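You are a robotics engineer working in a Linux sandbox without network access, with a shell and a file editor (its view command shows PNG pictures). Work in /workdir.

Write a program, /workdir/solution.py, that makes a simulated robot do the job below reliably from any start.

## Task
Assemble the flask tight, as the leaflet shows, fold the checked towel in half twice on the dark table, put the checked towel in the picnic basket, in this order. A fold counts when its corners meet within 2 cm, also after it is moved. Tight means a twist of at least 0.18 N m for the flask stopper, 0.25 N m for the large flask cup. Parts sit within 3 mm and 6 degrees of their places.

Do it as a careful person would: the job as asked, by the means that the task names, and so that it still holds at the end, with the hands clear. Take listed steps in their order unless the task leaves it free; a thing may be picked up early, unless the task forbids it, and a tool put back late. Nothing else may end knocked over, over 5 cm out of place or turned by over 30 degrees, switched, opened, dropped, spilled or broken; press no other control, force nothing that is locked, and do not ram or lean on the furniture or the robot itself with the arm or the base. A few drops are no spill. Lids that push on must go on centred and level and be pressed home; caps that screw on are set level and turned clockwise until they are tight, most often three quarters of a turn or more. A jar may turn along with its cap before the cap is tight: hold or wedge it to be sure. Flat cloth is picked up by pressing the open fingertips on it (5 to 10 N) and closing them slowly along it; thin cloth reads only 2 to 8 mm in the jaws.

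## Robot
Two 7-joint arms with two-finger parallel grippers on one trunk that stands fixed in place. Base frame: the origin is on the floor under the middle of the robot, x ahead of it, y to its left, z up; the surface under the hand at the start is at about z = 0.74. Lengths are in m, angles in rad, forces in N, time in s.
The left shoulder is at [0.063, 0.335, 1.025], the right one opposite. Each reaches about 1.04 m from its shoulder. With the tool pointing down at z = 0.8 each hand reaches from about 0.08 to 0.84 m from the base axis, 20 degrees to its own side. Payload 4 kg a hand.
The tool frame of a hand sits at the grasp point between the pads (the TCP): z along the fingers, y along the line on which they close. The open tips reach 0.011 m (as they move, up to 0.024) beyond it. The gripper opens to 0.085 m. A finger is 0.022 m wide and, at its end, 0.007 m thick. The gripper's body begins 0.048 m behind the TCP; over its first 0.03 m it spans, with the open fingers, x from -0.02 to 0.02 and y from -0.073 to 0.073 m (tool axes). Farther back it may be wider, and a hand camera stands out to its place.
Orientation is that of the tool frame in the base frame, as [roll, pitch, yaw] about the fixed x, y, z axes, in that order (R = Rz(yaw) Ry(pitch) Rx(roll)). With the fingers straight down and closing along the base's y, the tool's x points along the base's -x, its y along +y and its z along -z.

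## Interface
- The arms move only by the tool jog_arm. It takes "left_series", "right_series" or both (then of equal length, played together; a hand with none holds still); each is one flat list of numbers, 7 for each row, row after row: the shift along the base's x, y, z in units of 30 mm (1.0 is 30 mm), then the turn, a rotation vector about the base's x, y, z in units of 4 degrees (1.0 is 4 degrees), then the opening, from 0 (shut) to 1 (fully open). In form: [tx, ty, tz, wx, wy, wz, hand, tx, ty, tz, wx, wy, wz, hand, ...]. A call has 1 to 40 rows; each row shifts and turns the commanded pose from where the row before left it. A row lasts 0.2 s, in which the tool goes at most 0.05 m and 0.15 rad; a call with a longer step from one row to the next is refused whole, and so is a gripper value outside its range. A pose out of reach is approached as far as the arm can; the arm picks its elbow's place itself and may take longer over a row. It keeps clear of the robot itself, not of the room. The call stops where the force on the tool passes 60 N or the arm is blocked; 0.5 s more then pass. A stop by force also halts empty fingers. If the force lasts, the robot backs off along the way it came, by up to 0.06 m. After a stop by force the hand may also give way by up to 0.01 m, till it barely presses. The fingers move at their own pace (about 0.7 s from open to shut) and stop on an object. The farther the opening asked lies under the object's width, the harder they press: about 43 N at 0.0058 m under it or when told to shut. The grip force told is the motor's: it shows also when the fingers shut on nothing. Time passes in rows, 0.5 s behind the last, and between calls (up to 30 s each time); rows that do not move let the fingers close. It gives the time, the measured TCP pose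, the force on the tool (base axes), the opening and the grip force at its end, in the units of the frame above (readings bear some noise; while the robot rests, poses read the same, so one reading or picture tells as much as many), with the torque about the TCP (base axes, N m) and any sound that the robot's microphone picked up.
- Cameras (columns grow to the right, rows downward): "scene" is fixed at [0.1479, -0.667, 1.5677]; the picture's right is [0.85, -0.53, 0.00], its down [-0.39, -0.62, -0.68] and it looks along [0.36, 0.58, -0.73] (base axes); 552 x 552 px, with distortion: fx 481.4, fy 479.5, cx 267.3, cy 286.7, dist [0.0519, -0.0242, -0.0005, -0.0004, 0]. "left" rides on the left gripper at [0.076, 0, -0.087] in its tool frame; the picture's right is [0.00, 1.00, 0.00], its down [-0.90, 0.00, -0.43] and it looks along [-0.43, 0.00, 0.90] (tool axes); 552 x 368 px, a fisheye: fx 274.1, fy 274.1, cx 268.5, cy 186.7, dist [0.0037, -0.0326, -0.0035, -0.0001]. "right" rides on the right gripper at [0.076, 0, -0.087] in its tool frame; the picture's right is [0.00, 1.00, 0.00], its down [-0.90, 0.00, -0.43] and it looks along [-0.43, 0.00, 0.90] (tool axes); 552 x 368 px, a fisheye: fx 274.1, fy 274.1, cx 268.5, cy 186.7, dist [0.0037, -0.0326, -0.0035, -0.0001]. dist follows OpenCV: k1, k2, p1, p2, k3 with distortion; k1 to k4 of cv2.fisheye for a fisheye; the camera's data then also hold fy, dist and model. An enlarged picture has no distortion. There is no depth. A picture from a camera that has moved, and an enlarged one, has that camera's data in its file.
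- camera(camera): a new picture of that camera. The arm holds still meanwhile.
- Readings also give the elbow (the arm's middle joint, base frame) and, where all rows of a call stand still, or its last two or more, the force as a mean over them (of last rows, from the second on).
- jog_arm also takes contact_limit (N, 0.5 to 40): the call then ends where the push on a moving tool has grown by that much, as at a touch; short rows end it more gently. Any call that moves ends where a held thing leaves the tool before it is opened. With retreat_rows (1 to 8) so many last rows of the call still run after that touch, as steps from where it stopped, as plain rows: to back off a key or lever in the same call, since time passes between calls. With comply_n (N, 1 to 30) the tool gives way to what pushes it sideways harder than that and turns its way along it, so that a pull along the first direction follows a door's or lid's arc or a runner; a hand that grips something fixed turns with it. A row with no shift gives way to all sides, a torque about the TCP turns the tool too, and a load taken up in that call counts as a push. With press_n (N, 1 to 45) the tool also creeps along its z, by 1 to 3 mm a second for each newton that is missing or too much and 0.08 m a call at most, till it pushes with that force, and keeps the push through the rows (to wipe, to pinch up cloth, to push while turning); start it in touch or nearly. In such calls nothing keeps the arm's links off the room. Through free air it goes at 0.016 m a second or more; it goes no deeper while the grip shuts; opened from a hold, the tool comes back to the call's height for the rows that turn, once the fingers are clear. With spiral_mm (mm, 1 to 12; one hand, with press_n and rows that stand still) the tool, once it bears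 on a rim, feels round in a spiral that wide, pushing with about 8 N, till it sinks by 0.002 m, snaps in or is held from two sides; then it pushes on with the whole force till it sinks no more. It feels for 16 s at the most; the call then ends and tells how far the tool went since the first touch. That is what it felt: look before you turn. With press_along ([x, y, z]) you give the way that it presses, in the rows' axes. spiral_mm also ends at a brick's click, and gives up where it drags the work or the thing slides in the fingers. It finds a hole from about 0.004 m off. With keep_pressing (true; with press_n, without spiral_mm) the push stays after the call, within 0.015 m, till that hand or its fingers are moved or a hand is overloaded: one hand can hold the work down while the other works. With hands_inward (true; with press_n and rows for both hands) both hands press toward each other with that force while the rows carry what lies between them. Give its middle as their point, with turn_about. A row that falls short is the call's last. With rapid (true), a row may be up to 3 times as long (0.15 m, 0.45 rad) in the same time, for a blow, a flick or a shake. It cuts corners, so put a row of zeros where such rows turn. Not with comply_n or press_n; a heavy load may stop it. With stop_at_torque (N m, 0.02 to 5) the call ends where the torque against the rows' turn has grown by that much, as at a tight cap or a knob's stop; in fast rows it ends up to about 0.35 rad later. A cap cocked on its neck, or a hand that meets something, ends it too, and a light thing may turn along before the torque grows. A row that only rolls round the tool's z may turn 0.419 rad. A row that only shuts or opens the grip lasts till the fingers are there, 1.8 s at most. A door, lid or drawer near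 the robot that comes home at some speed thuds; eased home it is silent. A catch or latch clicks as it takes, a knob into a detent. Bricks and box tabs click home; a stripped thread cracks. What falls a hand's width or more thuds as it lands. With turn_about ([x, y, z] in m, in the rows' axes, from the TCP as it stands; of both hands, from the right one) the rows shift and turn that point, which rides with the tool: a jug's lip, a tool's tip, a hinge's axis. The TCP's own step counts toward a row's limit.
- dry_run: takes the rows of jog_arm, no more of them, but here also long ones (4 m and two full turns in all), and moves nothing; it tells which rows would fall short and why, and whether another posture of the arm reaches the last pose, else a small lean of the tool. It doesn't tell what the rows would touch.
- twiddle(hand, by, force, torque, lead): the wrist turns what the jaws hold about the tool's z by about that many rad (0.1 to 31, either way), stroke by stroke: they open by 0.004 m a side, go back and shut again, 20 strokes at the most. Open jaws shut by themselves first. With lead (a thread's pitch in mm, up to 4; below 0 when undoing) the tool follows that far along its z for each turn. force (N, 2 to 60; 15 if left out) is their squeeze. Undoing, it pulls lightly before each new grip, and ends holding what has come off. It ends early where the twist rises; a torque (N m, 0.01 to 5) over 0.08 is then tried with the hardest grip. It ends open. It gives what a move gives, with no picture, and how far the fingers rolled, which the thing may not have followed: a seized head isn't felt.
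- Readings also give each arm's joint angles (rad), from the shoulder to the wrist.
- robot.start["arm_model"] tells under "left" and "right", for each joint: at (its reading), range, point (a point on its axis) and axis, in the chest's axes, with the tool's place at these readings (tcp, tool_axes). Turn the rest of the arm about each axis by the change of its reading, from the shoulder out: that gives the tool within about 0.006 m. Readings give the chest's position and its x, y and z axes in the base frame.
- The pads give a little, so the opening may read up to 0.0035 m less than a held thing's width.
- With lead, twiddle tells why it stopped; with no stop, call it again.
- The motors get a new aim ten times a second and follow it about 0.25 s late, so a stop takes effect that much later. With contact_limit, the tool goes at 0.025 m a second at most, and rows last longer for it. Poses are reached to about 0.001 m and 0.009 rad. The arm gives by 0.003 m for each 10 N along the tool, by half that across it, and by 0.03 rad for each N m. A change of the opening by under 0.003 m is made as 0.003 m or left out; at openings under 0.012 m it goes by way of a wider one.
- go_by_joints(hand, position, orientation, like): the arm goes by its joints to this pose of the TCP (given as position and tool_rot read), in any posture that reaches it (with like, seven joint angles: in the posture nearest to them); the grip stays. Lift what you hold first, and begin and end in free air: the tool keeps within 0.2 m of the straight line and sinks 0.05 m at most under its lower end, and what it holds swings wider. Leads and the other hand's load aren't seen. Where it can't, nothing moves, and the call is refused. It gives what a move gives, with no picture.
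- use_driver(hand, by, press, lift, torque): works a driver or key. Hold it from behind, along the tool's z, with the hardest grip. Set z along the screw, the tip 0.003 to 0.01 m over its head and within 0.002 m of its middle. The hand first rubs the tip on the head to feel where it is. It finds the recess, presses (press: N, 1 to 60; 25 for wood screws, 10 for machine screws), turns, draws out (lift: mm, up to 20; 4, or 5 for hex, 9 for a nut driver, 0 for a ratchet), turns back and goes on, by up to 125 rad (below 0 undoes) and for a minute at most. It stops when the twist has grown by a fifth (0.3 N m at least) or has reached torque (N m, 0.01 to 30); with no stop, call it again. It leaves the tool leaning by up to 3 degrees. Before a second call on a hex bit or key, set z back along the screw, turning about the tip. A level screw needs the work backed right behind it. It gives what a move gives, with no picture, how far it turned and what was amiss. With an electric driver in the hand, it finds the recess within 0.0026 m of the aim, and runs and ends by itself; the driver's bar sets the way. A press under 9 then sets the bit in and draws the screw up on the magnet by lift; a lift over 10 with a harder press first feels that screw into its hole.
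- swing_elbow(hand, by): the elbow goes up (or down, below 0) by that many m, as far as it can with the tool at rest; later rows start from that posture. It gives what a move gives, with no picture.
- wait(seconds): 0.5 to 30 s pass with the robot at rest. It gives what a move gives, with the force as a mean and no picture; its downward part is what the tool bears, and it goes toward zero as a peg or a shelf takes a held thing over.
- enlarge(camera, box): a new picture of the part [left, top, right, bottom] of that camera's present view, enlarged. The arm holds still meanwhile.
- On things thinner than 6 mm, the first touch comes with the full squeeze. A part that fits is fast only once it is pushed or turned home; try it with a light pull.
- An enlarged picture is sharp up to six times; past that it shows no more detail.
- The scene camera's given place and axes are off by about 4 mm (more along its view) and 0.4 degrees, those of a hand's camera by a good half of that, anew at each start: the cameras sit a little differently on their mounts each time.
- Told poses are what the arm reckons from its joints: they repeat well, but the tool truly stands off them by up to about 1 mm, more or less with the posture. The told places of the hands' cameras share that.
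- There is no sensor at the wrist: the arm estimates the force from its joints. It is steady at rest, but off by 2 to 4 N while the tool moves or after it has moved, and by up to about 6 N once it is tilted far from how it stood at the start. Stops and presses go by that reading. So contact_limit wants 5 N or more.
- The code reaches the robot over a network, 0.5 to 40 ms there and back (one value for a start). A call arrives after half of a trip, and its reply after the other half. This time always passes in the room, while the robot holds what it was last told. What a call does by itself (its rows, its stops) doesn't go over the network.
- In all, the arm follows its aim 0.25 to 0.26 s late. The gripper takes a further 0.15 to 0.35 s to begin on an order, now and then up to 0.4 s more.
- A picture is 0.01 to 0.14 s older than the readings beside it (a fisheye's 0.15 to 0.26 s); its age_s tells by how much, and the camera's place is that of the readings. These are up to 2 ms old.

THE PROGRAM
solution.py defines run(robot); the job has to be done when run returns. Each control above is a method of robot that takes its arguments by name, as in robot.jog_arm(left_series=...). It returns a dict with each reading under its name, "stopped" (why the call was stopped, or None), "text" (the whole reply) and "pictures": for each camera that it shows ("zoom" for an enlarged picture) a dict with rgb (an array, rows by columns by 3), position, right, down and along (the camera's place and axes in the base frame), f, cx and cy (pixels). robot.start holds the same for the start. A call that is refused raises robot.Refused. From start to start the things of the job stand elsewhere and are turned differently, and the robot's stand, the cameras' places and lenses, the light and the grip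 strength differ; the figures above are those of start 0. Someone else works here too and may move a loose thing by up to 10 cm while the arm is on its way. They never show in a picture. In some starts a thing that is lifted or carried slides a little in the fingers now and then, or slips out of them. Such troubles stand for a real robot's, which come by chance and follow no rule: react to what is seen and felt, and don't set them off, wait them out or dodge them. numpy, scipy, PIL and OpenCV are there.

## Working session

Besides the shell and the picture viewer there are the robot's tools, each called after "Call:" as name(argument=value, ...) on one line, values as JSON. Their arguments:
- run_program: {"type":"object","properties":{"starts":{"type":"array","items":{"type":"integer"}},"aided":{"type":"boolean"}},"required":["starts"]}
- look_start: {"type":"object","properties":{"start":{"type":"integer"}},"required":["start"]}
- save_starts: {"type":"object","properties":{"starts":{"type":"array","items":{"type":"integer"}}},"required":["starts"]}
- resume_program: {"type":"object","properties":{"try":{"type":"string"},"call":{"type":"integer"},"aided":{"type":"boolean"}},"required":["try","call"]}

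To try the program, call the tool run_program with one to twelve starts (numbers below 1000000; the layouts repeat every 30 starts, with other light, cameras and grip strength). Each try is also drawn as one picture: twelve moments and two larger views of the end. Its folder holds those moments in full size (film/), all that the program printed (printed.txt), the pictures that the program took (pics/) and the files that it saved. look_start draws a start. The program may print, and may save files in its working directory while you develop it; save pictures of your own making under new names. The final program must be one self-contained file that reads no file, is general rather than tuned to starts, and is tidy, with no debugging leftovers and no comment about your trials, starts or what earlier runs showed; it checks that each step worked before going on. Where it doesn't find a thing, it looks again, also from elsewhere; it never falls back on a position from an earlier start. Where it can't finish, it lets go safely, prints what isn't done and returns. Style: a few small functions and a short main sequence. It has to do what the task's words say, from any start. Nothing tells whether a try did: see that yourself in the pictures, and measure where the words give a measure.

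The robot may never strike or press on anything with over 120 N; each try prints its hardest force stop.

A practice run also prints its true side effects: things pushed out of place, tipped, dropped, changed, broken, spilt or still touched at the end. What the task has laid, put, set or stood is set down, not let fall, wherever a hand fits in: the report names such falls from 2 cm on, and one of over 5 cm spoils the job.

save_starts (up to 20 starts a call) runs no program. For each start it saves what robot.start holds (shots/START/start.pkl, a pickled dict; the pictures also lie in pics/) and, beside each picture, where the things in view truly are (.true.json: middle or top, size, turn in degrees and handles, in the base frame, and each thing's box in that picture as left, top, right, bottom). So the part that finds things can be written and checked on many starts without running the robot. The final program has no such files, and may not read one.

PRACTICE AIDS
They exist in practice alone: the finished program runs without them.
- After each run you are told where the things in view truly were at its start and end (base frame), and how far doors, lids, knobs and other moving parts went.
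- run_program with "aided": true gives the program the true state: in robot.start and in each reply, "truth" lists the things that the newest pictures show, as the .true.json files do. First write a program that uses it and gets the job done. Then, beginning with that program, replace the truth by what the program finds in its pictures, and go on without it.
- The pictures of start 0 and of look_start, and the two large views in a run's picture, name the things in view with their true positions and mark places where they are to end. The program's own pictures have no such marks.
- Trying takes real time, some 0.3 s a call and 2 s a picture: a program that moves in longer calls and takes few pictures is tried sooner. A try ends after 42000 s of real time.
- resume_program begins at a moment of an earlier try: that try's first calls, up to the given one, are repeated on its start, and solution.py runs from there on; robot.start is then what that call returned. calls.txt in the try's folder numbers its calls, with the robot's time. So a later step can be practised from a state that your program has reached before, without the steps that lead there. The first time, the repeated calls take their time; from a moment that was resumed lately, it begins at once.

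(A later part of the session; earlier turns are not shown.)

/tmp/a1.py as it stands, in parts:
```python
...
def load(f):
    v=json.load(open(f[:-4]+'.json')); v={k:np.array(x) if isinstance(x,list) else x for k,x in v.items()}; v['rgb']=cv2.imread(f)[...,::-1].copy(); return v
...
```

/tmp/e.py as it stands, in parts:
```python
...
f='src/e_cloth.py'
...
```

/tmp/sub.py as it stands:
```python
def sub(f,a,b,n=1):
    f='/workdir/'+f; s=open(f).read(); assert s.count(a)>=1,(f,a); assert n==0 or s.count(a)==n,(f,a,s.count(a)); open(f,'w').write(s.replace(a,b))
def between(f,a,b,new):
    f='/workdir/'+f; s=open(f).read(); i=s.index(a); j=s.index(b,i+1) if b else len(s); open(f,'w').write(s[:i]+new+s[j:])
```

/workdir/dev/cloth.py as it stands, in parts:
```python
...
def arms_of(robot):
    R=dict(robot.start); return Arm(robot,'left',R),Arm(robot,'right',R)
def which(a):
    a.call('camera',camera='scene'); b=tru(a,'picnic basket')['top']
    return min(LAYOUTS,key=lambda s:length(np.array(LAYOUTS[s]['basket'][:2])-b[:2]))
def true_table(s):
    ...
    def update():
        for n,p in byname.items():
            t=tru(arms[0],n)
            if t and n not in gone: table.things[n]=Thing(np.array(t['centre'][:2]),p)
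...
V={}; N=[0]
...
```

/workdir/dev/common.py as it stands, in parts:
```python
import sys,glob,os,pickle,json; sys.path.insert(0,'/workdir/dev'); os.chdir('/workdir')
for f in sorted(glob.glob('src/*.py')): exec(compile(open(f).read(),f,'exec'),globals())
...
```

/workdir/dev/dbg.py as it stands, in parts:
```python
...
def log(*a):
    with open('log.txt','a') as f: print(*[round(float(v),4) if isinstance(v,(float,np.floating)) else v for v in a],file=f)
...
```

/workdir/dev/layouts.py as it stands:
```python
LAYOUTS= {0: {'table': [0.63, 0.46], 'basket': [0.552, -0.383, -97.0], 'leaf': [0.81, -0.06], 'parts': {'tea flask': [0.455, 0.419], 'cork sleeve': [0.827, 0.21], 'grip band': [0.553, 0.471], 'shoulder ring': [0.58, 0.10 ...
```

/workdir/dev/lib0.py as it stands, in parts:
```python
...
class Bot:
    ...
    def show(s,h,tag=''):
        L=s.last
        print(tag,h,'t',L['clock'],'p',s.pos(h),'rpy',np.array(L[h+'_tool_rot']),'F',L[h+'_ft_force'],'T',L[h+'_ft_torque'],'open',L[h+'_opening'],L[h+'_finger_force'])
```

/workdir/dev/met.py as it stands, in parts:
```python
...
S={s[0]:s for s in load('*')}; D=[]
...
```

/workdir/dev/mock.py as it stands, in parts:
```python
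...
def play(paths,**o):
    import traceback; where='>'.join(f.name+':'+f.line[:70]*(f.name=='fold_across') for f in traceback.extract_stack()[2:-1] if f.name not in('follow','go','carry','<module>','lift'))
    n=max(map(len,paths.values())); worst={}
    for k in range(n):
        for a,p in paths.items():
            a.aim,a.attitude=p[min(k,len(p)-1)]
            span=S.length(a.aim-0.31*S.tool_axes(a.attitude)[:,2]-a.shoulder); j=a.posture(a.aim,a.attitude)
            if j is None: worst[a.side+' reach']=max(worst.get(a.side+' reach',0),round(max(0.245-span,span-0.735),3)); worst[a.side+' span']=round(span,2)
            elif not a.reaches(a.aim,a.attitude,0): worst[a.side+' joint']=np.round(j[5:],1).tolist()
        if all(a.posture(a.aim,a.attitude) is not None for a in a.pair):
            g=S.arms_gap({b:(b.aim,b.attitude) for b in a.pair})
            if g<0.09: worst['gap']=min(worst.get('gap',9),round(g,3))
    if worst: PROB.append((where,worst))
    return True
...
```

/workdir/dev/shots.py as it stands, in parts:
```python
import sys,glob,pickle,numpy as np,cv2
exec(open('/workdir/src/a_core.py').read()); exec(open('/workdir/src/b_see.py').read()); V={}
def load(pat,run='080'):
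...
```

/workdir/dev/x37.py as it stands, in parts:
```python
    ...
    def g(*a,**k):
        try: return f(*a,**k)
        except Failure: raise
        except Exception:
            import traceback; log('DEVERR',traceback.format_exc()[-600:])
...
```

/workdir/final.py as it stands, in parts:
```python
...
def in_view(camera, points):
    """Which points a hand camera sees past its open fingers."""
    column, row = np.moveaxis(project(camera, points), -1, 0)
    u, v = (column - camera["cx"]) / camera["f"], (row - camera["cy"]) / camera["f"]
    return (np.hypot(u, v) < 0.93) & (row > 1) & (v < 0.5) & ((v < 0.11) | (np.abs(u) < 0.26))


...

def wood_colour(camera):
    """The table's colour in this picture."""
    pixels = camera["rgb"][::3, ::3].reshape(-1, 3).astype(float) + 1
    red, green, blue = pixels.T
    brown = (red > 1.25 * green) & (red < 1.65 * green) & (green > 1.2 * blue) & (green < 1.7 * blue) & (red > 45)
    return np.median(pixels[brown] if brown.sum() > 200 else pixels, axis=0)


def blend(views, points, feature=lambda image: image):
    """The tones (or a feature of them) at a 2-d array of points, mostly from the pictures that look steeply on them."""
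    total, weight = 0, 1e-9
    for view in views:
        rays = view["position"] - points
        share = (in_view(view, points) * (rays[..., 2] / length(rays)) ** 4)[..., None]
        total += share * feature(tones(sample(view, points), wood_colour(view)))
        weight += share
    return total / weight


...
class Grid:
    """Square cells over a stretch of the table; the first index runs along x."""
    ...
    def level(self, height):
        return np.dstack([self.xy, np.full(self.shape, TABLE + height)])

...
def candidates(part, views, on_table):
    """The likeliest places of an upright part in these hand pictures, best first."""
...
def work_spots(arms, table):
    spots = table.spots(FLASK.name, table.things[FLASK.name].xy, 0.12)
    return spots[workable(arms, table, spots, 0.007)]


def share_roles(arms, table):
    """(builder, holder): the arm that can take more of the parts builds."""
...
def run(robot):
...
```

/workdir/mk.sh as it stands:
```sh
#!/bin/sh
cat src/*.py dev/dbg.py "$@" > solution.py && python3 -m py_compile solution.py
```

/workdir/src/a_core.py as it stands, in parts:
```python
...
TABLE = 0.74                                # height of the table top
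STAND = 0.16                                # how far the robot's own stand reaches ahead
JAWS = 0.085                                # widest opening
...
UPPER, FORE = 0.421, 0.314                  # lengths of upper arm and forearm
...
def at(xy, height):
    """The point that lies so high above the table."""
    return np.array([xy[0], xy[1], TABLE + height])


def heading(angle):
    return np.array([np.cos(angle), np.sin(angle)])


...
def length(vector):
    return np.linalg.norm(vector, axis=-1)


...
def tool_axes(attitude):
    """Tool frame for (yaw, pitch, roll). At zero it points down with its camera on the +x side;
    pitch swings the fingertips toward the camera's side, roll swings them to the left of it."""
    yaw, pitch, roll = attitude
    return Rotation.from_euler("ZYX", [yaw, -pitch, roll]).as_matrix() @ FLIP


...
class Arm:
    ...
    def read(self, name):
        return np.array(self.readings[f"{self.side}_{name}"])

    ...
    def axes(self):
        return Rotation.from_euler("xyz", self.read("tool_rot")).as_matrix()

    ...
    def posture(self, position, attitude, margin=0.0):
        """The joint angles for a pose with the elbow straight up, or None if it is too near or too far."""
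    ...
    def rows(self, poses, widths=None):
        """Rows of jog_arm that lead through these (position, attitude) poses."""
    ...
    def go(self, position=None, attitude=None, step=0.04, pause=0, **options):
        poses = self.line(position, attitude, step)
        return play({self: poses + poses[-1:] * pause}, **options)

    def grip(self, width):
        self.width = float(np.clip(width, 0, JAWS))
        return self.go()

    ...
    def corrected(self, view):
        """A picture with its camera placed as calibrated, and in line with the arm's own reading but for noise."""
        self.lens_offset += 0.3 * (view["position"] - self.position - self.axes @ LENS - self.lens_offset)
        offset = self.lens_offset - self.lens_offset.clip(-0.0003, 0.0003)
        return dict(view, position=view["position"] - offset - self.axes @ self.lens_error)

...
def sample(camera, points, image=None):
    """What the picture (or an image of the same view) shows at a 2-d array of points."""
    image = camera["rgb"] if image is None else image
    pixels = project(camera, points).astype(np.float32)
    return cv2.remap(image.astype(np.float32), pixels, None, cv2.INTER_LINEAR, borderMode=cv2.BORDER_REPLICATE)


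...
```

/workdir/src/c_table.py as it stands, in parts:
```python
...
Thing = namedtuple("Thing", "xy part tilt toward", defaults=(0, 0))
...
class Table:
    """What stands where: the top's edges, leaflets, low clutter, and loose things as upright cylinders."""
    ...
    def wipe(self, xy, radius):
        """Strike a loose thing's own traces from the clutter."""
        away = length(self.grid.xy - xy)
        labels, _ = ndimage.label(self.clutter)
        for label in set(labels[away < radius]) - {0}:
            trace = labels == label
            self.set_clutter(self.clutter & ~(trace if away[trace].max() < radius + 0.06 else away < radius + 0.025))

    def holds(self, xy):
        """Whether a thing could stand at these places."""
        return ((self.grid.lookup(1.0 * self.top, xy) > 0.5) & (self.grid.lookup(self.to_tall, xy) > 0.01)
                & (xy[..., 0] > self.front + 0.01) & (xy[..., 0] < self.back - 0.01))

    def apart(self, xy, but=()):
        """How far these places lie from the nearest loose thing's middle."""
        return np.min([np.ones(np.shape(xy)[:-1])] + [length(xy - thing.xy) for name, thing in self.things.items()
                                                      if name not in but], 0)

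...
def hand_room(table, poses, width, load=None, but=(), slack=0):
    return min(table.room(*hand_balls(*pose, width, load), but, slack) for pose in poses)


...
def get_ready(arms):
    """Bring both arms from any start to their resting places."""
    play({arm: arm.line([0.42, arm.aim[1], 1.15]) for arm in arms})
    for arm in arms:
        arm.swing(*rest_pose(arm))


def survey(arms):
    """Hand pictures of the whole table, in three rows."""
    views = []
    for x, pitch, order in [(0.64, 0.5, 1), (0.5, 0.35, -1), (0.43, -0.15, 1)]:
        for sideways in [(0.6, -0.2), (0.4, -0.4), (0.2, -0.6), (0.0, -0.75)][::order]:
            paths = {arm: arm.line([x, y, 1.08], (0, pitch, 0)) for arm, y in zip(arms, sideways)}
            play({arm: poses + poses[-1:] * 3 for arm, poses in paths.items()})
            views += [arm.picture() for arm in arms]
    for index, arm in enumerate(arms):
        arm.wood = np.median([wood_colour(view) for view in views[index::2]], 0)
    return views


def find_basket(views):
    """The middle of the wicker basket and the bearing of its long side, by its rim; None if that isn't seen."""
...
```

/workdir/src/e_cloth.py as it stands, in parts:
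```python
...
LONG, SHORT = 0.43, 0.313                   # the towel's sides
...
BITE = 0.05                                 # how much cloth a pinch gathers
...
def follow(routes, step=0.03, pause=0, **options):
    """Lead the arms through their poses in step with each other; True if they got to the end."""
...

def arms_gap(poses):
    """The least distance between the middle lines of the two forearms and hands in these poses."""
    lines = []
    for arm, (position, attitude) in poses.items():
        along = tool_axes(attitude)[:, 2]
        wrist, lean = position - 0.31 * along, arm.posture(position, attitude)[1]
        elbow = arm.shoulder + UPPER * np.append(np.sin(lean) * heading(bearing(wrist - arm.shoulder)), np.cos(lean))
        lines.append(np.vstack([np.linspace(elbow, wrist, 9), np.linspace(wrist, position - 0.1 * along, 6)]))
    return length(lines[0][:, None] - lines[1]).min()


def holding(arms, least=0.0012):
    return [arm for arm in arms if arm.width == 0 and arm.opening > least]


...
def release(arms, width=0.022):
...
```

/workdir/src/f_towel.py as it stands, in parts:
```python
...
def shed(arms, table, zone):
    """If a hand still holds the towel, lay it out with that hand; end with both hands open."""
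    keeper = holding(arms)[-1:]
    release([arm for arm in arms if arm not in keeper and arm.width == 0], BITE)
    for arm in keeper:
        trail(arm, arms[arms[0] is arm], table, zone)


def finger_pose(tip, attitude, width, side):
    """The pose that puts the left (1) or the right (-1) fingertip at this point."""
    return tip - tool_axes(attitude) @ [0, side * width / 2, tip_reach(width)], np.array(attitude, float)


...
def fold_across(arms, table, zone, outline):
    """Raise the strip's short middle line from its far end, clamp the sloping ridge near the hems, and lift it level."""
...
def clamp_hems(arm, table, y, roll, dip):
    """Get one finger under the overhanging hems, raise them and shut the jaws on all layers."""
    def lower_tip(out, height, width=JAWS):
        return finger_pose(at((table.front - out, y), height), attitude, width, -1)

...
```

View /tmp/m.png

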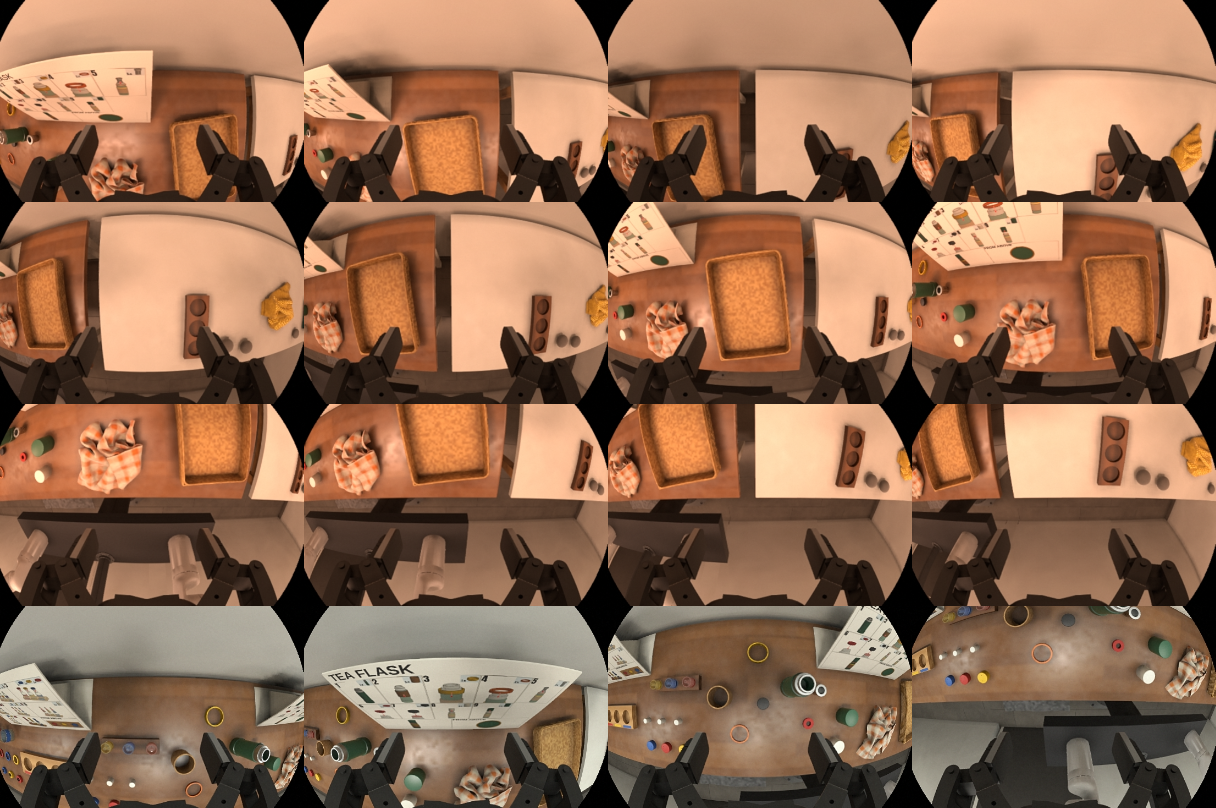

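```bash
cd /workdir && cat > /tmp/t2.py <<'EOF'
import sys; sys.path.insert(0,'/workdir/dev')
from sub import *
between('src/b_see.py','def wood_colour(camera):','def blend(','''def wood_colour(camera):
    """The table's colour in this picture, from the pixels whose hue is about the one that its camera gives to wood."""
    pixels = camera["rgb"][::3, ::3].reshape(-1, 3) + 1.0
    warmth = -np.diff(np.log(pixels / camera["wood"]))
    brown = np.all((warmth > (-0.11, -0.15)) & (warmth < (0.16, 0.19)), 1) & (pixels[:, 0] > 45)
    return np.median(pixels[brown], 0) if brown.sum() > 200 else camera["wood"]


''')
sub('src/a_core.py','''        return dict(view, position=view["position"] - offset - self.axes @ self.lens_error)''','''        return dict(view, position=view["position"] - offset - self.axes @ self.lens_error, wood=self.wood)''')
sub('src/c_table.py','''    for index, arm in enumerate(arms):
        arm.wood = np.median([wood_colour(view) for view in views[index::2]], 0)
    return views
''','''    return learn_wood(arms[0], views[::2]) + learn_wood(arms[1], views[1::2])
''')
sub('src/c_table.py','''def survey(arms):''','''def learn_wood(arm, views):
    """Note which colour this arm's camera gives to the table, also in these pictures of its own."""
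    strip = Grid((0.43, 0.05), (0.58, 0.5), 0.005).level(0)
    arm.wood = np.median(np.vstack([sample(view, strip)[in_view(view, strip)] for view in views]), 0)
    for _ in range(3):
        arm.wood = np.median([wood_colour(dict(view, wood=arm.wood)) for view in views], 0)
    return [dict(view, wood=arm.wood) for view in views]


def survey(arms):''')
EOF
python3 /tmp/t2.py && cp final.py /tmp/old_final.py && python3 dev/strip.py && cat > /tmp/a4.py <<'EOF'
import sys; sys.path.insert(0,'/tmp'); from a1 import *
import old_final as O
from multiprocessing import Pool
exec(open('/workdir/dev/layouts.py').read())
hue=lambda c:-np.diff(np.log(c))
def one(run):
    s=int(run.split('start')[-1]); Y=LAYOUTS[s%30]; arms=M('left'),M('right'); views=[]; d=[]
    for a in arms:
        fs=sorted(glob.glob(run+'/pics/0[0-4]?_%s.png'%a.side)); fs=[f for f in fs if int(f.split('/')[-1][:3])>5][:12]
        if len(fs)<12: return
        vs=[load(f) for f in fs]
        if abs(vs[0]['position'][0]-0.665)>0.01: return
        vs=S.learn_wood(a,vs); views+=vs; r=np.array([S.wood_colour(v)/O.wood_colour(v) for v in vs]); d+=[np.abs(hue(r)).max(),np.abs(np.log(r[:,1])).max()]
    table=S.Table(views); b=S.find_basket(views); err=0
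    for part in (S.FLASK,*S.PARTS):
        places=S.candidates(part,views,lambda xy:table.holds(xy)&(table.apart(xy)>0.035))
        table.things[part.name]=S.Thing(places[0],part); table.wipe(places[0],part.radius); err=max(err,S.length(places[0]-Y['parts'][part.name]))
    return s,np.round(d,2).tolist(),round(1000*(table.front-Y['table'][0]+0.26)),round(1000*(table.back-Y['table'][0]-0.26)),round(1000*S.length(b[0]-Y['basket'][:2])) if b else None,round(1000*err),len(S.work_spots(S.share_roles(arms,table),table))
runs={int(r.split('start')[-1]):r for r in sorted(glob.glob('/workdir/runs/*_start*')) if len(glob.glob(r+'/pics/0[0-4]?_right.png'))>12}
cv2.setNumThreads(1)
with Pool(8) as p:
    for r in p.map(one,runs.values()):
        if r: print(*r)
EOF
nproc; time python3 /tmp/a4.py; cat dev/dbg.py | cut -c1-200
```

```text
2216 lines; longest 125 over 125: []
2
153 [0.02, 0.01, 0.02, 0.01] 0 0 8 4 101
154 [0.03, 0.03, 0.04, 0.02] 0 0 5 3 81
158 [0.02, 0.02, 0.03, 0.04] 0 -5 5 1 67
160 [0.04, 0.02, 0.03, 0.03] 2 -8 3 6 50
163 [0.03, 0.03, 0.03, 0.06] -2 -16 1 3 42
164 [0.02, 0.01, 0.03, 0.02] 0 0 5 3 58
166 [0.02, 0.01, 0.02, 0.01] 0 0 8 2 107
169 [0.03, 0.03, 0.05, 0.11] 2 0 3 5 43
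171 [0.03, 0.06, 0.01, 0.01] -2 -5 3 3 5
174 [0.02, 0.0, 0.02, 0.01] 3 0 5 5 62
177 [0.02, 0.01, 0.07, 0.07] -3 -5 4 473 113
179 [0.01, 0.01, 0.02, 0.02] 6 0 1 4 37
119 [0.02, 0.01, 0.02, 0.02] -3 -10 4 2 38
141 [0.02, 0.02, 0.02, 0.01] 0 0 7 4 12
170 [0.02, 0.02, 0.01, 0.01] 2 0 2 4 94
172 [0.03, 0.04, 0.03, 0.02] -2 -5 2 3 53
173 [0.02, 0.01, 0.03, 0.03] 3 -5 8 6 84
175 [0.01, 0.01, 0.01, 0.01] 2 0 9 3 64
176 [0.02, 0.01, 0.02, 0.01] -1 -10 3 5 113
178 [0.02, 0.02, 0.01, 0.01] 0 0 3 5 69
181 [0.01, 0.01, 0.01, 0.01] 4 -10 4 5 11
190 [0.02, 0.01, 0.05, 0.08] 0 -5 4 4 49
197 [0.02, 0.02, 0.02, 0.02] -3 -5 5 5 65
198 [0.02, 0.02, 0.02, 0.01] -3 0 6 3 45
121 [0.02, 0.02, 0.02, 0.02] -2 -10 4 2 10
77 [0.02, 0.01, 0.02, 0.02] 3 -5 4 5 58
122 [0.01, 0.01, 0.01, 0.01] 1 0 8 4 104
135 [0.03, 0.04, 0.02, 0.02] 0 -5 3 5 158
61 [0.02, 0.02, 0.02, 0.01] 0 -10 1 3 10
72 [0.05, 0.04, 0.02, 0.01] 2 -5 4 7 50
79 [0.02, 0.02, 0.02, 0.03] -1 -5 1 2 75
89 [0.02, 0.01, 0.03, 0.01] -3 -15 4 4 40
209 [0.04, 0.04, 0.02, 0.02] 2 -5 3 2 34
210 [0.02, 0.03, 0.03, 0.01] -2 -5 3 3 124
211 [0.02, 0.02, 0.01, 0.01] -2 0 5 3 13
214 [0.02, 0.03, 0.03, 0.01] 0 0 4 6 85
217 [0.02, 0.04, 0.02, 0.01] -2 -5 1 3 90
219 [0.02, 0.01, 0.02, 0.02] 0 0 4 4 78
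222 [0.03, 0.03, 0.29, 0.64] -2 -5 4 4 53
224 [0.03, 0.01, 0.02, 0.01] -4 0 6 3 58
229 [0.02, 0.01, 0.02, 0.03] 4 0 1 4 72
231 [0.04, 0.04, 0.04, 0.06] -2 0 6 3 12
232 [0.02, 0.02, 0.04, 0.03] 3 -3 3 4 51
236 [0.02, 0.01, 0.01, 0.01] 2 -5 2 4 113


import json, time
np.set_printoptions(precision=4, suppress=True, linewidth=200)
def log(*a):
    with open('log.txt','a') as f: print(*[round(float(v),4) if isinstance(v,(float,np.floating)) else v for v in a],file=f)
def show(a,tag):
    L=a.readings; h=a.side
    log(f'  {tag} {h[0]} t',L['clock'],np.round(a.position,4),np.round(a.attitude,2),'F',L[h+'_ft_force'],'T',L[h+'_ft_torque'],'op',L[h+'_opening'],L[h+'_finger_force'])
    for l in L['text'].split('\n'):
        if not l.startswith(('clock','left_','right_','chest','left joints','right joints')): log('      >',l[:200])
def tru(a,n):
    for t in a.readings.get('truth',[]):
        if t['name']==n: return {k:v for k,v in t.items() if k not in('name','size','box','corners')}
_call=Arm.call
def _logged(self,control,**k):
    r=_call(self,control,**k)
    if control in('jog_arm','go_by_joints') and (r['stopped'] or 'out of reach' in r['text']) and 'contact_limit' not in k:
        log('   !!',r['clock'],[l[:130] for l in r['text'].split('\n') if not l.startswith(('clock','left_','right_','chest','left joints','right joints'))][-1:],*([[r[h+k] for k in('_elbow','_positio
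    return r
Arm.call=_logged
real	5m4.175s
user	9m53.571s
sys	0m8.370s
```

```bash
cd /workdir && cat > dev/x39.py <<'EOF'

def dry(arm, poses):
    r=arm.robot.dry_run(**{f"{arm.side}_series": arm.rows(poses)}); return r['text'][:500].replace('\n',' | ')
def run(robot):
    arms=arms_of(robot); table,zone=true_table(29); get_ready(arms); left,right=arms
    for y,roll,dip in ((0.02,0.55,0.02),):
        try: clamp_hems(right,table,y,roll,dip)
        except Mishap as m: log('MISHAP',m)
        show(right,'after'); log(right.readings['text'])
    right.width=JAWS
    right.go(right.aim+[0.01,0,0.08])
    for y in (0.02,-0.04,0.08):
      for roll in (0.55,0.45,0.35):
        for out in (0.045,0.038,0.032):
            attitude=np.array([np.pi/2,0,-roll]); dip=0.02
            way=[finger_pose(at((table.front-o,y),h),attitude,JAWS,-1) for o,h in ((out,0.1),(out-0.003,0),(out-0.011,-0.9*dip),(0.006,-dip))]
            log(y,roll,out,dry(right,way))
EOF
./mk.sh dev/layouts.py dev/cloth.py dev/x37.py dev/x39.py; grep -n "def clamp_hems" -A32 src/f_towel.py
```

```text
326:def clamp_hems(arm, table, y, roll, dip):
327-    """Get one finger under the overhanging hems, raise them and shut the jaws on all layers."""
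328-    def lower_tip(out, height, width=JAWS):
329-        return finger_pose(at((table.front - out, y), height), attitude, width, -1)
330-
331-    for lean in (0, 0.15, 0.3, 0.45):
332-        attitude = np.array([np.pi / 2, -lean, -roll])
333-        way = [lower_tip(*place) for place in ((0.045, 0.1), (0.042, 0), (0.034, -0.9 * dip), (0.006, -dip),
334-                                               (0.006, -0.7 * dip), (0.01, -0.3 * dip), (0.008, 0.003))]
335-        if all(arm.reaches(*pose, 0.005) for pose in way):
336-            break
337-    travel(arm, table, *way[0])
338-    if not follow({arm: way[1:]}, step=0.011):
339-        raise Mishap("the finger did not get under the towel")
340-    peek(arm, "under", at((table.front, y), 0), 0.06)
341-    widths = [*np.arange(0.075, 0, -0.01), 0, 0]
342-    poses = [lower_tip(0.008, 0.004, max(width, 0.004)) for width in widths]
343-    arm.call("jog_arm", **{f"{arm.side}_series": arm.rows(poses, widths)})
344-    arm.aim = poses[-1][0]
345-    arm.grip(0)
346-    squeeze(arm)
347-    st([arm], "clamped"); peek(arm, "clamped", r=0.06)
348-    if not 0.0036 < arm.opening < 0.007:
349-        release([arm], 0.04)
350-        raise Mishap("the jaws did not get the towel's four layers")
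351-
352-
353-def lay_in_basket(arm, table, aside):
354-    """Lift the clamped towel, draw it over the basket's near rim and along its floor.
355-    Held so far to the left of its middle, it hangs askew; drawing it that way sets it straight."""
356-    def along_basket(stations):
357-        centre, angle = table.basket
358-        ahead, left = heading(angle), aside * heading(angle + np.pi / 2)
```

Call:
run_program(starts=[209], aided=true)

```text
start 209: the program ran to its end; ended at 23 s after 35 calls; force stops 0; side effects: none; picture: runs/094_start209/film.png
truly, at the start (base frame, m): tea flask middle [0.539, -0.053, 0.821], turned -166.0 degrees; cork sleeve middle [0.582, 0.069, 0.77], turned -106.0 degrees; grip band middle [0.282, 0.222, 0.749], turned 81.0 degrees; shoulder ring middle [0.572, 0.21, 0.745], turned -8.0 degrees; leaf infuser middle [0.48, 0.101, 0.765], turned 62.0 degrees; stopper seal middle [0.489, -0.178, 0.746], turned 41.0 degrees; small flask cup middle [0.339, -0.15, 0.764], turned 10.0 degrees; flask stopper middle [0.653, 0.144, 0.751], turned -77.0 degrees; large flask cup middle [0.403, 0.09, 0.771], turned 106.0 degrees; checked towel middle [0.39, -0.349, 0.763], its own corners [[0.41, -0.282, 0.741], [0.461, -0.457, 0.741], [0.375, -0.369, 0.815], [0.358, -0.236, 0.741]], 26% lying open; dark table top [0.48, 0.21, 0.74], turned -90.0 degrees; picnic basket top [0.426, -0.602, 0.745], turned -90.0 degrees; flask leaflet middle [0.664, -0.315, 0.883], turned -90.0 degrees; picnic basket middle [0.426, -0.602, 0.767], turned -90.0 degrees
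truly, at the end (base frame, m): tea flask middle [0.539, -0.053, 0.821], turned -166.0 degrees; cork sleeve middle [0.582, 0.069, 0.77], turned -106.0 degrees; grip band middle [0.282, 0.222, 0.749], turned 81.0 degrees; shoulder ring middle [0.572, 0.21, 0.745], turned -8.0 degrees; leaf infuser middle [0.48, 0.101, 0.765], turned 62.0 degrees; stopper seal middle [0.489, -0.178, 0.746], turned 41.0 degrees; small flask cup middle [0.339, -0.15, 0.764], turned 10.0 degrees; flask stopper middle [0.653, 0.144, 0.751], turned -77.0 degrees; large flask cup middle [0.403, 0.09, 0.771], turned 106.0 degrees; checked towel middle [0.39, -0.349, 0.763], its own corners [[0.41, -0.282, 0.741], [0.461, -0.457, 0.741], [0.375, -0.369, 0.815], [0.358, -0.236, 0.741]], 26% lying open; dark table top [0.48, 0.21, 0.74], turned -90.0 degrees; picnic basket top [0.426, -0.602, 0.745], turned -90.0 degrees; yellow airlock middle [0.53, 0.467, 0.778], turned -90.0 degrees; airlock bell middle [0.41, 0.47, 0.755], turned -90.0 degrees; blue airlock middle [0.53, 0.405, 0.778], turned -90.0 degrees; airlock bell middle [0.41, 0.54, 0.755], turned -90.0 degrees
```

```bash
cd /workdir; cat runs/094*/log.txt | cut -c1-600
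```

```text
   !! 21.9 ["right hand out of reach, approached as far as the arm can: row 10 (row 10: the arm would meet the robot's body; short by 0.004 m a"]
MISHAP the finger did not get under the towel
  after r t 21.9 [0.2082 0.0203 0.7745] [ 1.57 -0.   -0.55] F [-0.5, 1.3, 0.4] T [-0.09, -0.11, -0.11] op 0.0853 0.0
      > right hand out of reach, approached as far as the arm can: row 10 (row 10: the arm would meet the robot's body; short by 0.004 m and 0.0 rad)
clock: 21.9
left_position: [0.4203, 0.4786, 1.1202]
left_tool_rot: [-3.14, -0.096, -0.002]
left_ft_force: [-1.1, -1.1, 0.7]
left_ft_torque: [0.28, -0.09, 0.15]
left_opening: 0.0853
left_finger_force: 0.0
left_joint angles: [-0.356, 0.113, 0.08, 1.504, -0.049, 1.436, 0.44]
left_elbow: [0.1029, 0.3519, 1.443]
right_position: [0.2082, 0.0203, 0.7745]
right_tool_rot: [2.595, 0.0, 1.571]
right_ft_force: [-0.5, 1.3, 0.4]
right_ft_torque: [-0.09, -0.11, -0.11]
right_opening: 0.0853
right_finger_force: 0.0
right_joint angles: [1.065, 0.901, -0.784, 2.166, 1.431, 1.154, -1.332]
right_elbow: [0.225, -0.047, 1.2902]
right hand out of reach, approached as far as the arm can: row 10 (row 10: the arm would meet the robot's body; short by 0.004 m and 0.0 rad)
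right joints allow a turn about the tool's z of: [1.745, -4.363]
chest position: [-0.0001, -0.0001, 1.0249]
chest axes: [[1.0, 0.0, 0.0], [0.0, 1.0, 0.0], [0.0, 0.0, 1.0]]
0.02 0.55 0.045 right hand would fall short: row 3 (row 3: the arm would meet the robot's body; short by 0.022 m and 0.0 rad; another posture of the arm reaches the last pose)
0.02 0.55 0.038 every row is in reach
0.02 0.55 0.032 every row is in reach
0.02 0.45 0.045 right hand would fall short: row 3 (row 3: the arm would meet the robot's body; short by 0.021 m and 0.0 rad; another posture of the arm reaches the last pose)
0.02 0.45 0.038 every row is in reach
0.02 0.45 0.032 every row is in reach
0.02 0.35 0.045 every row is in reach
0.02 0.35 0.038 every row is in reach
0.02 0.35 0.032 every row is in reach
-0.04 0.55 0.045 right hand would fall short: row 3 (row 3: the arm would meet the robot's body; short by 0.022 m and 0.0 rad; another posture of the arm reaches the last pose)
-0.04 0.55 0.038 every row is in reach
-0.04 0.55 0.032 every row is in reach
-0.04 0.45 0.045 right hand would fall short: row 3 (row 3: the arm would meet the robot's body; short by 0.021 m and 0.0 rad; another posture of the arm reaches the last pose)
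-0.04 0.45 0.038 every row is in reach
-0.04 0.45 0.032 every row is in reach
-0.04 0.35 0.045 right hand would fall short: row 3 (row 3: the arm would meet the robot's body; short by 0.017 m and 0.0 rad; another posture of the arm reaches the last pose)
-0.04 0.35 0.038 every row is in reach
-0.04 0.35 0.032 every row is in reach
0.08 0.55 0.045 right hand would fall short: row 3 (row 3: the arm would meet the robot's body; short by 0.022 m and 0.0 rad; another posture of the arm reaches the last pose)
0.08 0.55 0.038 every row is in reach
0.08 0.55 0.032 every row is in reach
0.08 0.45 0.045 right hand would fall short: row 3 (row 3: the arm would meet the robot's body; short by 0.021 m and 0.0 rad; another posture of the arm reaches the last pose)
0.08 0.45 0.038 every row is in reach
0.08 0.45 0.032 every row is in reach
0.08 0.35 0.045 every row is in reach
0.08 0.35 0.038 every row is in reach
0.08 0.35 0.032 every row is in reach
```

```bash
cd /workdir && python3 - <<'EOF'
import re
L=[l.split() for l in open('runs/093_start209/calls.txt') if l[0].isdigit()]
t0=0; out=[]
for l in L:
    n,t,c=int(l[0]),float(l[1]),l[3]
    s={'jog_arm':'%.1f'%(t-t0),'camera':'C','enlarge':'E','go_by_joints':'G','twiddle':'T'}.get(c,c)
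    out.append((n,t,s)); t0=t
# find push_out patterns: repeated jog+camera
for i in range(len(out)-8):
    if all(out[i+2*k][2]=='C' and out[i+2*k+1][2][0].isdigit() for k in range(4)) and out[i-2][2]!='C' and out[i-1][2]!='C':
        print(out[i][:2],' '.join('%s'%s for n,t,s in out[i-22:i]),'|',' '.join('%d:%s'%(n,s) for n,t,s in out[i:i+24]))
print(' '.join(('\n[%d %d] '%(n,t) if n%40==0 else '')+s for n,t,s in out[330:900]))
EOF
python3 dev/mock.py 21 21:-0.03 21:0.03 2>&1 | tail
```

```text
(676, 1357.3) 4.9 C C 2.3 C C G G 3.3 G 4.2 E 2.9 E 3.0 E 4.4 E 4.4 G 2.1 5.5 | 676:C 677:1.9 678:C 679:2.0 680:C 681:1.5 682:C 683:1.5 684:4.8 685:G 686:5.0 687:2.5 688:1.4 689:5.4 690:C 691:1.9 692:C 693:G 694:1.7 695:3.4 696:C 697:C 698:2.3 699:C
(1508, 3312.5) 5.0 C C 2.2 C C G G 3.3 G 4.2 E 2.8 E 3.1 E 4.4 E 4.5 G 2.3 5.5 | 1508:C 1509:2.0 1510:C 1511:1.9 1512:C 1513:1.5 1514:C 1515:1.7 1516:4.5 1517:G 1518:4.9 1519:2.5 1520:1.4 1521:5.4 1522:C 1523:2.4 1524:C 1525:G 1526:1.5 1527:3.3 1528:C 1529:C 1530:2.3 1531:C
(1766, 3871.1) 4.9 C C 2.8 C C G G 3.4 G 4.2 E 2.8 E 3.0 E 4.3 E 4.4 G 2.3 5.4 | 1766:C 1767:1.9 1768:C 1769:1.9 1770:C 1771:1.4 1772:C 1773:1.6 1774:4.6 1775:G 1776:5.1 1777:2.5 1778:1.4 1779:5.5 1780:C 1781:2.8 1782:C 1783:G 1784:1.7 1785:3.3 1786:C 1787:C 1788:2.2 1789:C
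(2003, 4381.4) 4.9 C C 2.1 C C G G 3.3 G 4.1 E 2.9 E 3.0 E 4.4 E 4.6 G 2.2 5.3 | 2003:C 2004:1.9 2005:C 2006:1.9 2007:C 2008:1.4 2009:C 2010:1.6 2011:4.6 2012:G 2013:5.0 2014:2.5 2015:1.5 2016:5.4 2017:C 2018:2.6 2019:C 2020:G 2021:1.5 2022:3.4 2023:C 2024:C 2025:2.3 2026:C
C 2.3 C C 1.9 C C 2.3 C C 2.3 C C 2.1 C C 6.8 G 2.6 G 3.0 E 2.3 1.8 0.9 0.7 0.7 0.7 0.8 
[360 680] 1.8 3.5 2.0 1.1 0.7 2.3 6.0 E 4.4 E 4.8 E 6.2 E 2.5 E 5.4 G 1.1 2.7 C C 2.1 C C G G 3.8 1.5 9.3 1.6 1.1 4.5 4.8 2.5 3.0 2.5 1.3 2.1 1.7 
[400 775] 2.5 C C 2.0 C C G 3.2 1.6 5.9 1.1 1.1 3.1 1.0 5.2 7.1 1.2 1.3 1.6 5.3 C C 2.3 C C G 3.8 2.2 10.0 1.1 1.1 1.2 1.1 0.8 1.3 3.9 1.1 1.1 0.9 1.3 
[440 864] 6.6 1.1 1.1 0.7 1.3 6.9 1.2 1.1 1.3 1.3 1.4 2.2 C C 1.8 C C 3.6 2.3 3.3 1.6 1.1 0.7 1.4 3.7 1.1 0.9 1.2 1.1 0.8 1.3 4.3 1.1 1.1 0.8 1.3 5.3 1.1 1.1 1.4 
[480 928] 1.3 1.4 2.1 C C 1.9 C C 3.2 1.5 10.0 1.6 1.1 1.5 1.1 0.9 1.3 5.7 1.2 1.1 0.7 1.3 6.3 1.1 1.2 0.7 1.3 12.4 1.2 1.1 2.7 1.0 5.2 5.3 1.1 1.4 1.6 5.1 C C 
[520 1017] 2.3 C C G 4.6 1.5 10.1 1.6 1.2 2.5 1.4 2.5 3.0 3.0 2.5 1.5 1.6 4.3 C C 1.8 C C G 4.7 1.5 9.9 1.2 1.2 1.1 1.1 2.5 1.2 2.5 3.1 2.6 1.3 1.4 1.6 4.3 
[560 1111] C C 1.9 C C G G 4.6 1.5 8.9 1.1 1.3 1.1 1.2 1.1 1.1 2.7 1.5 2.5 2.9 2.7 1.1 1.3 1.6 4.4 C C 1.7 C C G 3.7 E 3.2 E 3.4 E 3.2 E 1.2 
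[600 1182] 3.9 C C 2.8 C C G G 5.1 E 3.8 E 5.8 2.2 10.4 1.6 1.1 1.7 3.1 2.7 2.9 1.1 1.3 1.6 4.5 C C 1.9 C C G G 3.4 1.3 9.8 1.1 1.1 5.5 1.1 1.9 
[640 1276] 0.7 5.5 1.6 1.0 3.3 2.2 3.5 3.1 3.3 2.3 2.1 1.8 1.5 1.6 4.9 C C 2.3 C C G G 3.3 G 4.2 E 2.9 E 3.0 E 4.4 E 4.4 G 2.1 5.5 C 1.9 C 2.0 
[680 1361] C 1.5 C 1.5 4.8 G 5.0 2.5 1.4 5.4 C 1.9 C G 1.7 3.4 C C 2.3 C C G G 3.4 G 2.7 1.5 4.3 1.1 1.2 6.5 1.1 1.3 6.4 G 1.6 2.7 C C 1.9 
[720 1444] C C G G 5.1 1.5 9.5 1.1 1.1 2.9 1.6 5.4 9.3 1.3 1.4 1.6 6.7 C C 2.0 C C G 8.4 1.5 30.1 1.1 1.1 4.7 1.9 5.1 10.2 1.1 1.5 1.6 7.2 C C 2.6 C 
[760 1580] C G 8.8 1.5 28.3 1.6 2.1 1.1 1.1 4.7 1.6 5.1 10.5 2.0 1.4 1.6 7.1 C C 2.3 C C G G 9.3 2.2 28.8 1.1 1.2 1.3 0.9 0.8 1.1 4.9 1.6 5.1 6.1 1.5 1.5 7.2 
[800 1749] G 3.2 1.1 1.3 1.4 G 1.5 4.1 C 2.2 C G 2.2 3.3 C C 2.3 C C G G 3.0 1.5 9.9 1.2 1.6 1.2 2.0 1.1 1.2 2.7 1.1 5.3 5.5 1.3 1.3 1.7 5.2 C C 
[840 1845] 2.2 C C G G 7.0 1.5 5.3 1.2 1.1 0.7 1.3 5.7 1.1 1.2 0.7 1.4 6.1 1.1 1.2 0.7 1.3 4.5 1.1 1.1 1.3 1.6 1.4 6.4 C C 1.8 C C 4.3 1.5 9.1 1.6 1.8 0.9 
[880 1932] 1.2 3.8 1.8 5.1 5.4 2.6 1.5 1.6 4.8 C C 3.0 C C G G 6.4 1.5 11.3 1.6 1.1
     front 0.32 far 0.67 y -0.18
     ('fold_lengthwise:>release:', {'left joint': [2.0, 1.1]})
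     ('fold_across:follow({arm: [on_ridge(arm, *station) for station in stations] for arm', {'gap': np.float64(0.087)})
     ('fold_across:carrier.carry([(carrier.middle, LONG / 2 + 0.01, axis) for axis in (ca', {'gap': np.float64(0.085)})
21
     front 0.32 far 0.67 y -0.21
     ('fold_lengthwise:>release:', {'left reach': np.float64(0.011), 'left span': np.float64(0.75)})
     ('look_down:', {'left joint': [2.0, 1.0]})
     ('fold_across:follow({arm: [on_ridge(arm, *station) for station in stations] for arm', {'gap': np.float64(0.08)})
     ('fold_across:carrier.carry([(carrier.middle, LONG / 2 + 0.01, axis) for axis in (ca', {'gap': np.float64(0.078)})
```

```bash
cd /workdir && grep -n "def fold_across" -A48 src/f_towel.py; grep -n "def shed" -A10 src/f_towel.py; python3 - <<'EOF'
import solution as S
for s in range(30):
    t,z=S.true_table(s); print(s,'%.2f %.2f %.2f'%(z.near,z.far,z.y),end=' | ')
EOF
sed -i 's/if g<0.09:/if g<float(__import__("os").environ.get("G",0.09)):/' dev/mock.py; G=0.13 python3 dev/mock.py 29 29:0.03 1 3 2>&1 | cut -c1-150
```

```text
221:def fold_across(arms, table, zone, outline):
222-    """Raise the strip's short middle line from its far end, clamp the sloping ridge near the hems, and lift it level."""
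223-    def on_ridge(arm, rise, slope, short=0.0, back=0.0):
224-        along, depth, pitch = holds[arm]
225-        attitude = np.array([bearing(ahead), pitch + slope, 0])
226-        crest = at(hems - back * ahead, rise) + along * np.append(np.cos(slope) * ahead, np.sin(slope))
227-        return crest + (depth - short - tip_reach(0)) * tool_axes(attitude)[:, 2], attitude
228-
229-    (far, near), (hems, fold), ahead = arms[::-open_side(zone)], short_middle(outline), outline.ahead
230-    holds = {far: (length(fold - hems) - 0.012, 0.02, -0.37), near: (0.04, 0.018, 0.15)}
231-    start = fold - 0.012 * ahead - 0.001 * far.winding * outline.left
232-    poses = {far: stance(far, table, at(start, 0), bearing(ahead), -0.22), near: on_ridge(near, 0, 0.55, 0.07, 0.03)}
233-    strip(arms, outline, hems)
234-    approach(poses)
235-    pinch({far: poses[far]}, 0.046)
236-    follow({far: [on_ridge(far, 0.002, slope) for slope in (0.3, 0.42, 0.55)]}, step=0.015)
237-    squeeze(far)
238-    near.width = 0.06
239-    follow({far: [on_ridge(far, 0.03, 0.5)], near: [on_ridge(near, 0.01, 0.55, 0.07, 0.03)]}, step=0.015, pause=1)
240-    follow({far: [on_ridge(far, 0.002, 0.75)], near: [on_ridge(near, 0.002, 0.75, 0.07, 0.02)]}, step=0.015)
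241-    follow({near: [on_ridge(near, 0.002, 0.75, short) for short in (0.055, 0)]}, step=0.02, pause=1)
242-    peek(near, "astride %d" % V["k"], r=0.07)
243-    near.grip(0)
244-    squeeze(near)
245-    st(arms, "clamped"); rel(arms, "d:clamped")
246-    if near.opening > 0.007:
247-        release(arms, 0.04)
248-        raise Mishap("the ridge of the second fold came out double")
249-    back = max(hems[0] - 0.4, 0)
250-    stations = (0.015, 0.55), (0.035, 0.35), (0.1, 0.12, 0, max(back - 0.03, 0)), (LONG / 2 + 0.025, 0.12, 0, back)
251-    follow({arm: [on_ridge(arm, *station) for station in stations] for arm in arms}, step=0.02)
252-    carrier, square = Carrier(arms, table), ABREAST + 0.2 * far.winding
253-    carrier.keep_pitches()
254-    carrier.carry([(carrier.middle, LONG / 2 + 0.01, axis) for axis in (carrier.axis, square)], step=0.025, pause=2)
255-    rel(arms, "turned")
256-    carrier.lay(np.clip(0.05, zone.y, zone.y + 0.1), LONG / 2, table.front + 0.225, 0.006, 0.45, square)
257-    rel(arms, "F2 laid")
258-    release(arms)
259-
260-
261-def fits(outline, size, slack):
262-    """Whether the towel is a rectangle of this depth and width, with nothing sticking out by more than the slack."""
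263-    excess = outline.size - size
264-    log("    fits", excess, outline.area / np.prod(size), "skew", bearing(outline.ahead))
265-    return np.all((excess > -0.012) & (excess < slack)) and outline.area > 0.94 * np.prod(size)
266-
267-
268-def folded_well(arm, table, outline, end, side):
269-    """Whether the corners meet in the given corner of the outline; as time goes by, less margin is asked for."""
113:def shed(arms, table, zone):
114-    """If a hand still holds the towel, lay it out with that hand; end with both hands open."""
115-    keeper = holding(arms)[-1:]
116-    release([arm for arm in arms if arm not in keeper and arm.width == 0], BITE)
117-    for arm in keeper:
118-        trail(arm, arms[arms[0] is arm], table, zone)
119-
120-
121-def finger_pose(tip, attitude, width, side):
122-    """The pose that puts the left (1) or the right (-1) fingertip at this point."""
123-    return tip - tool_axes(attitude) @ [0, side * width / 2, tip_reach(width)], np.array(attitude, float)
0 0.37 0.72 0.00 | 1 0.27 0.62 -0.03 | 2 0.32 0.67 0.00 | 3 0.27 0.62 0.04 | 4 0.32 0.67 0.00 | 5 0.32 0.67 0.03 | 6 0.32 0.66 0.00 | 7 0.37 0.72 0.02 | 8 0.32 0.67 0.07 | 9 0.32 0.67 0.00 | 10 0.32 0.63 0.14 | 11 0.32 0.67 0.00 | 12 0.27 0.62 0.00 | 13 0.37 0.70 0.10 | 14 0.32 0.67 0.01 | 15 0.37 0.72 0.00 | 16 0.27 0.62 0.00 | 17 0.27 0.62 0.00 | 18 0.32 0.67 0.00 | 19 0.27 0.59 0.00 | 20 0.32 0.67 0.00 | 21 0.32 0.67 -0.18 | 22 0.42 0.78 0.00 | 23 0.32 0.67 0.00 | 24 0.32 0.67 0.00 | 25 0.27 0.62 0.00 | 26 0.27 0.62 0.00 | 27 0.37 0.69 0.00 | 28 0.32 0.67 0.00 | 29 0.22 0.57 0.00 | 29
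     front 0.22 far 0.57 y 0.00
     ('    no stroke',)
     ('    no stroke',)
29
     front 0.22 far 0.57 y 0.03
     ('    no stroke',)
     ('fold_across:follow({arm: [on_ridge(arm, *station) for station in stations] for arm', {'gap': np.float64(0.126)})
     ('fold_across:carrier.carry([(carrier.middle, LONG / 2 + 0.01, axis) for axis in (ca', {'gap': np.float64(0.126)})
1 front 0.27 far 0.62 y -0.03 ('fold_across:follow({arm: [on_ridge(arm, *station) for station in stations] for arm', {'left joint': [2.0, -0.6]})
3
     front 0.27 far 0.62 y 0.04
     ('fold_across:follow({arm: [on_ridge(arm, *station) for station in stations] for arm', {'gap': np.float64(0.122)})
     ('fold_across:carrier.carry([(carrier.middle, LONG / 2 + 0.01, axis) for axis in (ca', {'gap': np.float64(0.122)})
```

```bash
cd /workdir && cat > /tmp/t3.py <<'EOF'
import sys; sys.path.insert(0,'/workdir/dev')
from sub import *
sub('src/f_towel.py','''    """Raise the strip's short middle line from its far end, clamp the sloping ridge near the hems, and lift it level."""
    def on_ridge(arm, rise, slope, short=0.0, back=0.0):
''','''    """Raise the strip's short middle line from its far end, clamp the sloping ridge near the hems,
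    and lift it level, toward the robot's middle, where the arms keep clear of each other."""
    def on_ridge(arm, rise, slope, short=0.0, back=0.0, aside=0.0):
''')
sub('src/f_towel.py','''        crest = at(hems - back * ahead, rise) +''','''        crest = at(hems - back * ahead + [0, aside], rise) +''')
sub('src/f_towel.py','''    back = max(hems[0] - 0.4, 0)
    stations = (0.015, 0.55), (0.035, 0.35), (0.1, 0.12, 0, max(back - 0.03, 0)), (LONG / 2 + 0.025, 0.12, 0, back)
''','''    back, aside = max(hems[0] - 0.4, 0), np.clip(hems[1], -MID, MID) - hems[1]
    stations = [(0.015, 0.55), (0.035, 0.35), (0.1, 0.12, 0, max(back - 0.03, 0)),
                (LONG / 2 + 0.025, 0.12, 0, back, aside)]
''')
between('src/e_cloth.py','def arms_gap(poses):','def holding(','''def limb(elbow, position, axes):
    """Points on the middle line of a forearm and its hand."""
    wrist, hand = (position - back * axes[:, 2] for back in (0.31, 0.1))
    return np.vstack([np.linspace(elbow, wrist, 9), np.linspace(wrist, hand, 6)])


def arms_gap(poses):
    """The least distance between the two forearms and hands in these poses."""
    limbs = []
    for arm, (position, attitude) in poses.items():
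        turn, lean = arm.posture(position, attitude)[:2]
        elbow = arm.shoulder + UPPER * np.append(np.sin(lean) * heading(turn * arm.winding), np.cos(lean))
        limbs.append(limb(elbow, position, tool_axes(attitude)))
    return length(limbs[0][:, None] - limbs[1]).min()


def make_way(arms, table):
    """While the arms stand so close that they would block each other, draw each toward its own side."""
    for arm in 4 * tuple(arms):
        left, right = (limb(each.read("elbow"), each.position, each.axes) for each in arms)
        pose = arm.aim - [0, 0.03 * arm.winding, 0], arm.attitude
        if length(left[:, None] - right).min() < 0.15 and hand_room(table, [pose], arm.width) > 0:
            arm.go(*pose)


''')
sub('src/f_towel.py','''    release([arm for arm in arms if arm not in keeper and arm.width == 0], BITE)
''','''    release([arm for arm in arms if arm not in keeper and arm.width == 0], BITE)
    make_way(arms, table)
''')
sub('src/f_towel.py','''    for lean in (0, 0.15, 0.3, 0.45):
        attitude = np.array([np.pi / 2, -lean, -roll])
        way = [lower_tip(*place) for place in ((0.045, 0.1), (0.042, 0), (0.034, -0.9 * dip), (0.006, -dip),
                                               (0.006, -0.7 * dip), (0.01, -0.3 * dip), (0.008, 0.003))]
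''','''    out = min(0.042, table.front - STAND - 0.025)
    places = [(out + 0.003, 0.1), (out, 0), (out - 0.008, -0.9 * dip), (0.006, -dip),
              (0.006, -0.7 * dip), (0.01, -0.3 * dip), (0.008, 0.003)]
    for lean in (0, 0.15, 0.3, 0.45):
        attitude = np.array([np.pi / 2, -lean, -roll])
        way = [lower_tip(*place) for place in places]
''')
EOF
python3 /tmp/t3.py && cat > dev/x39.py <<'EOF'

class Rect(Outline):
    def __init__(s,centre,size):
        s.centre,s.ahead,s.left,s.size=centre,heading(0),heading(np.pi/2),np.array(size)
        s.grid=g=Grid(centre-0.3,centre+0.3,0.002); s.mask=np.all(np.abs(g.xy-centre)<np.array(size)/2,-1)
        s.depth=(ndimage.distance_transform_edt(s.mask)-ndimage.distance_transform_edt(~s.mask))*0.002
    def middle_line(s,g,a): return g
for _n in 'peek rel strip st'.split(): globals()[_n]=lambda *a,**k:None
def holding(arms,least=0): return [a for a in arms if a.width==0 and least<0.01]
def pinch(poses,bite=0):
    follow({a:[p] for a,p in poses.items()})
    for a in poses: a.grip(0)
def gap(arms):
    l,r=(limb(a.read("elbow"),a.position,a.axes) for a in arms); return length(l[:,None]-r).min()
_play=play
def play(paths,**k):
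    r=_play(paths,**k)
    if V.get('arms'):
        import traceback; log('    ',[f.name for f in traceback.extract_stack()[-5:-1]],r,'gap %.3f'%gap(V['arms']),V['arms'][0].clock)
    return r
def run(robot):
    global MID,TABLE
    arms=arms_of(robot); s=which(arms[0]); table,zone=true_table(s); get_ready(arms); TABLE+=0.02; V.update(arms=arms,k=0)
    for MID in (9,0.08):
        log('MID',MID)
        try: fold_across(arms,table,zone,Rect(np.array([0.56-0.066,zone.y+np.sign(zone.y)*0.02]),(0.1565,0.43)))
        except Mishap as m:
            log('MISHAP',m)
            try: shed(arms,table,zone)
            except Mishap as m: log('SHED',m)
EOF
./mk.sh dev/layouts.py dev/cloth.py dev/x37.py dev/x39.py
```

```text
(no output)
```

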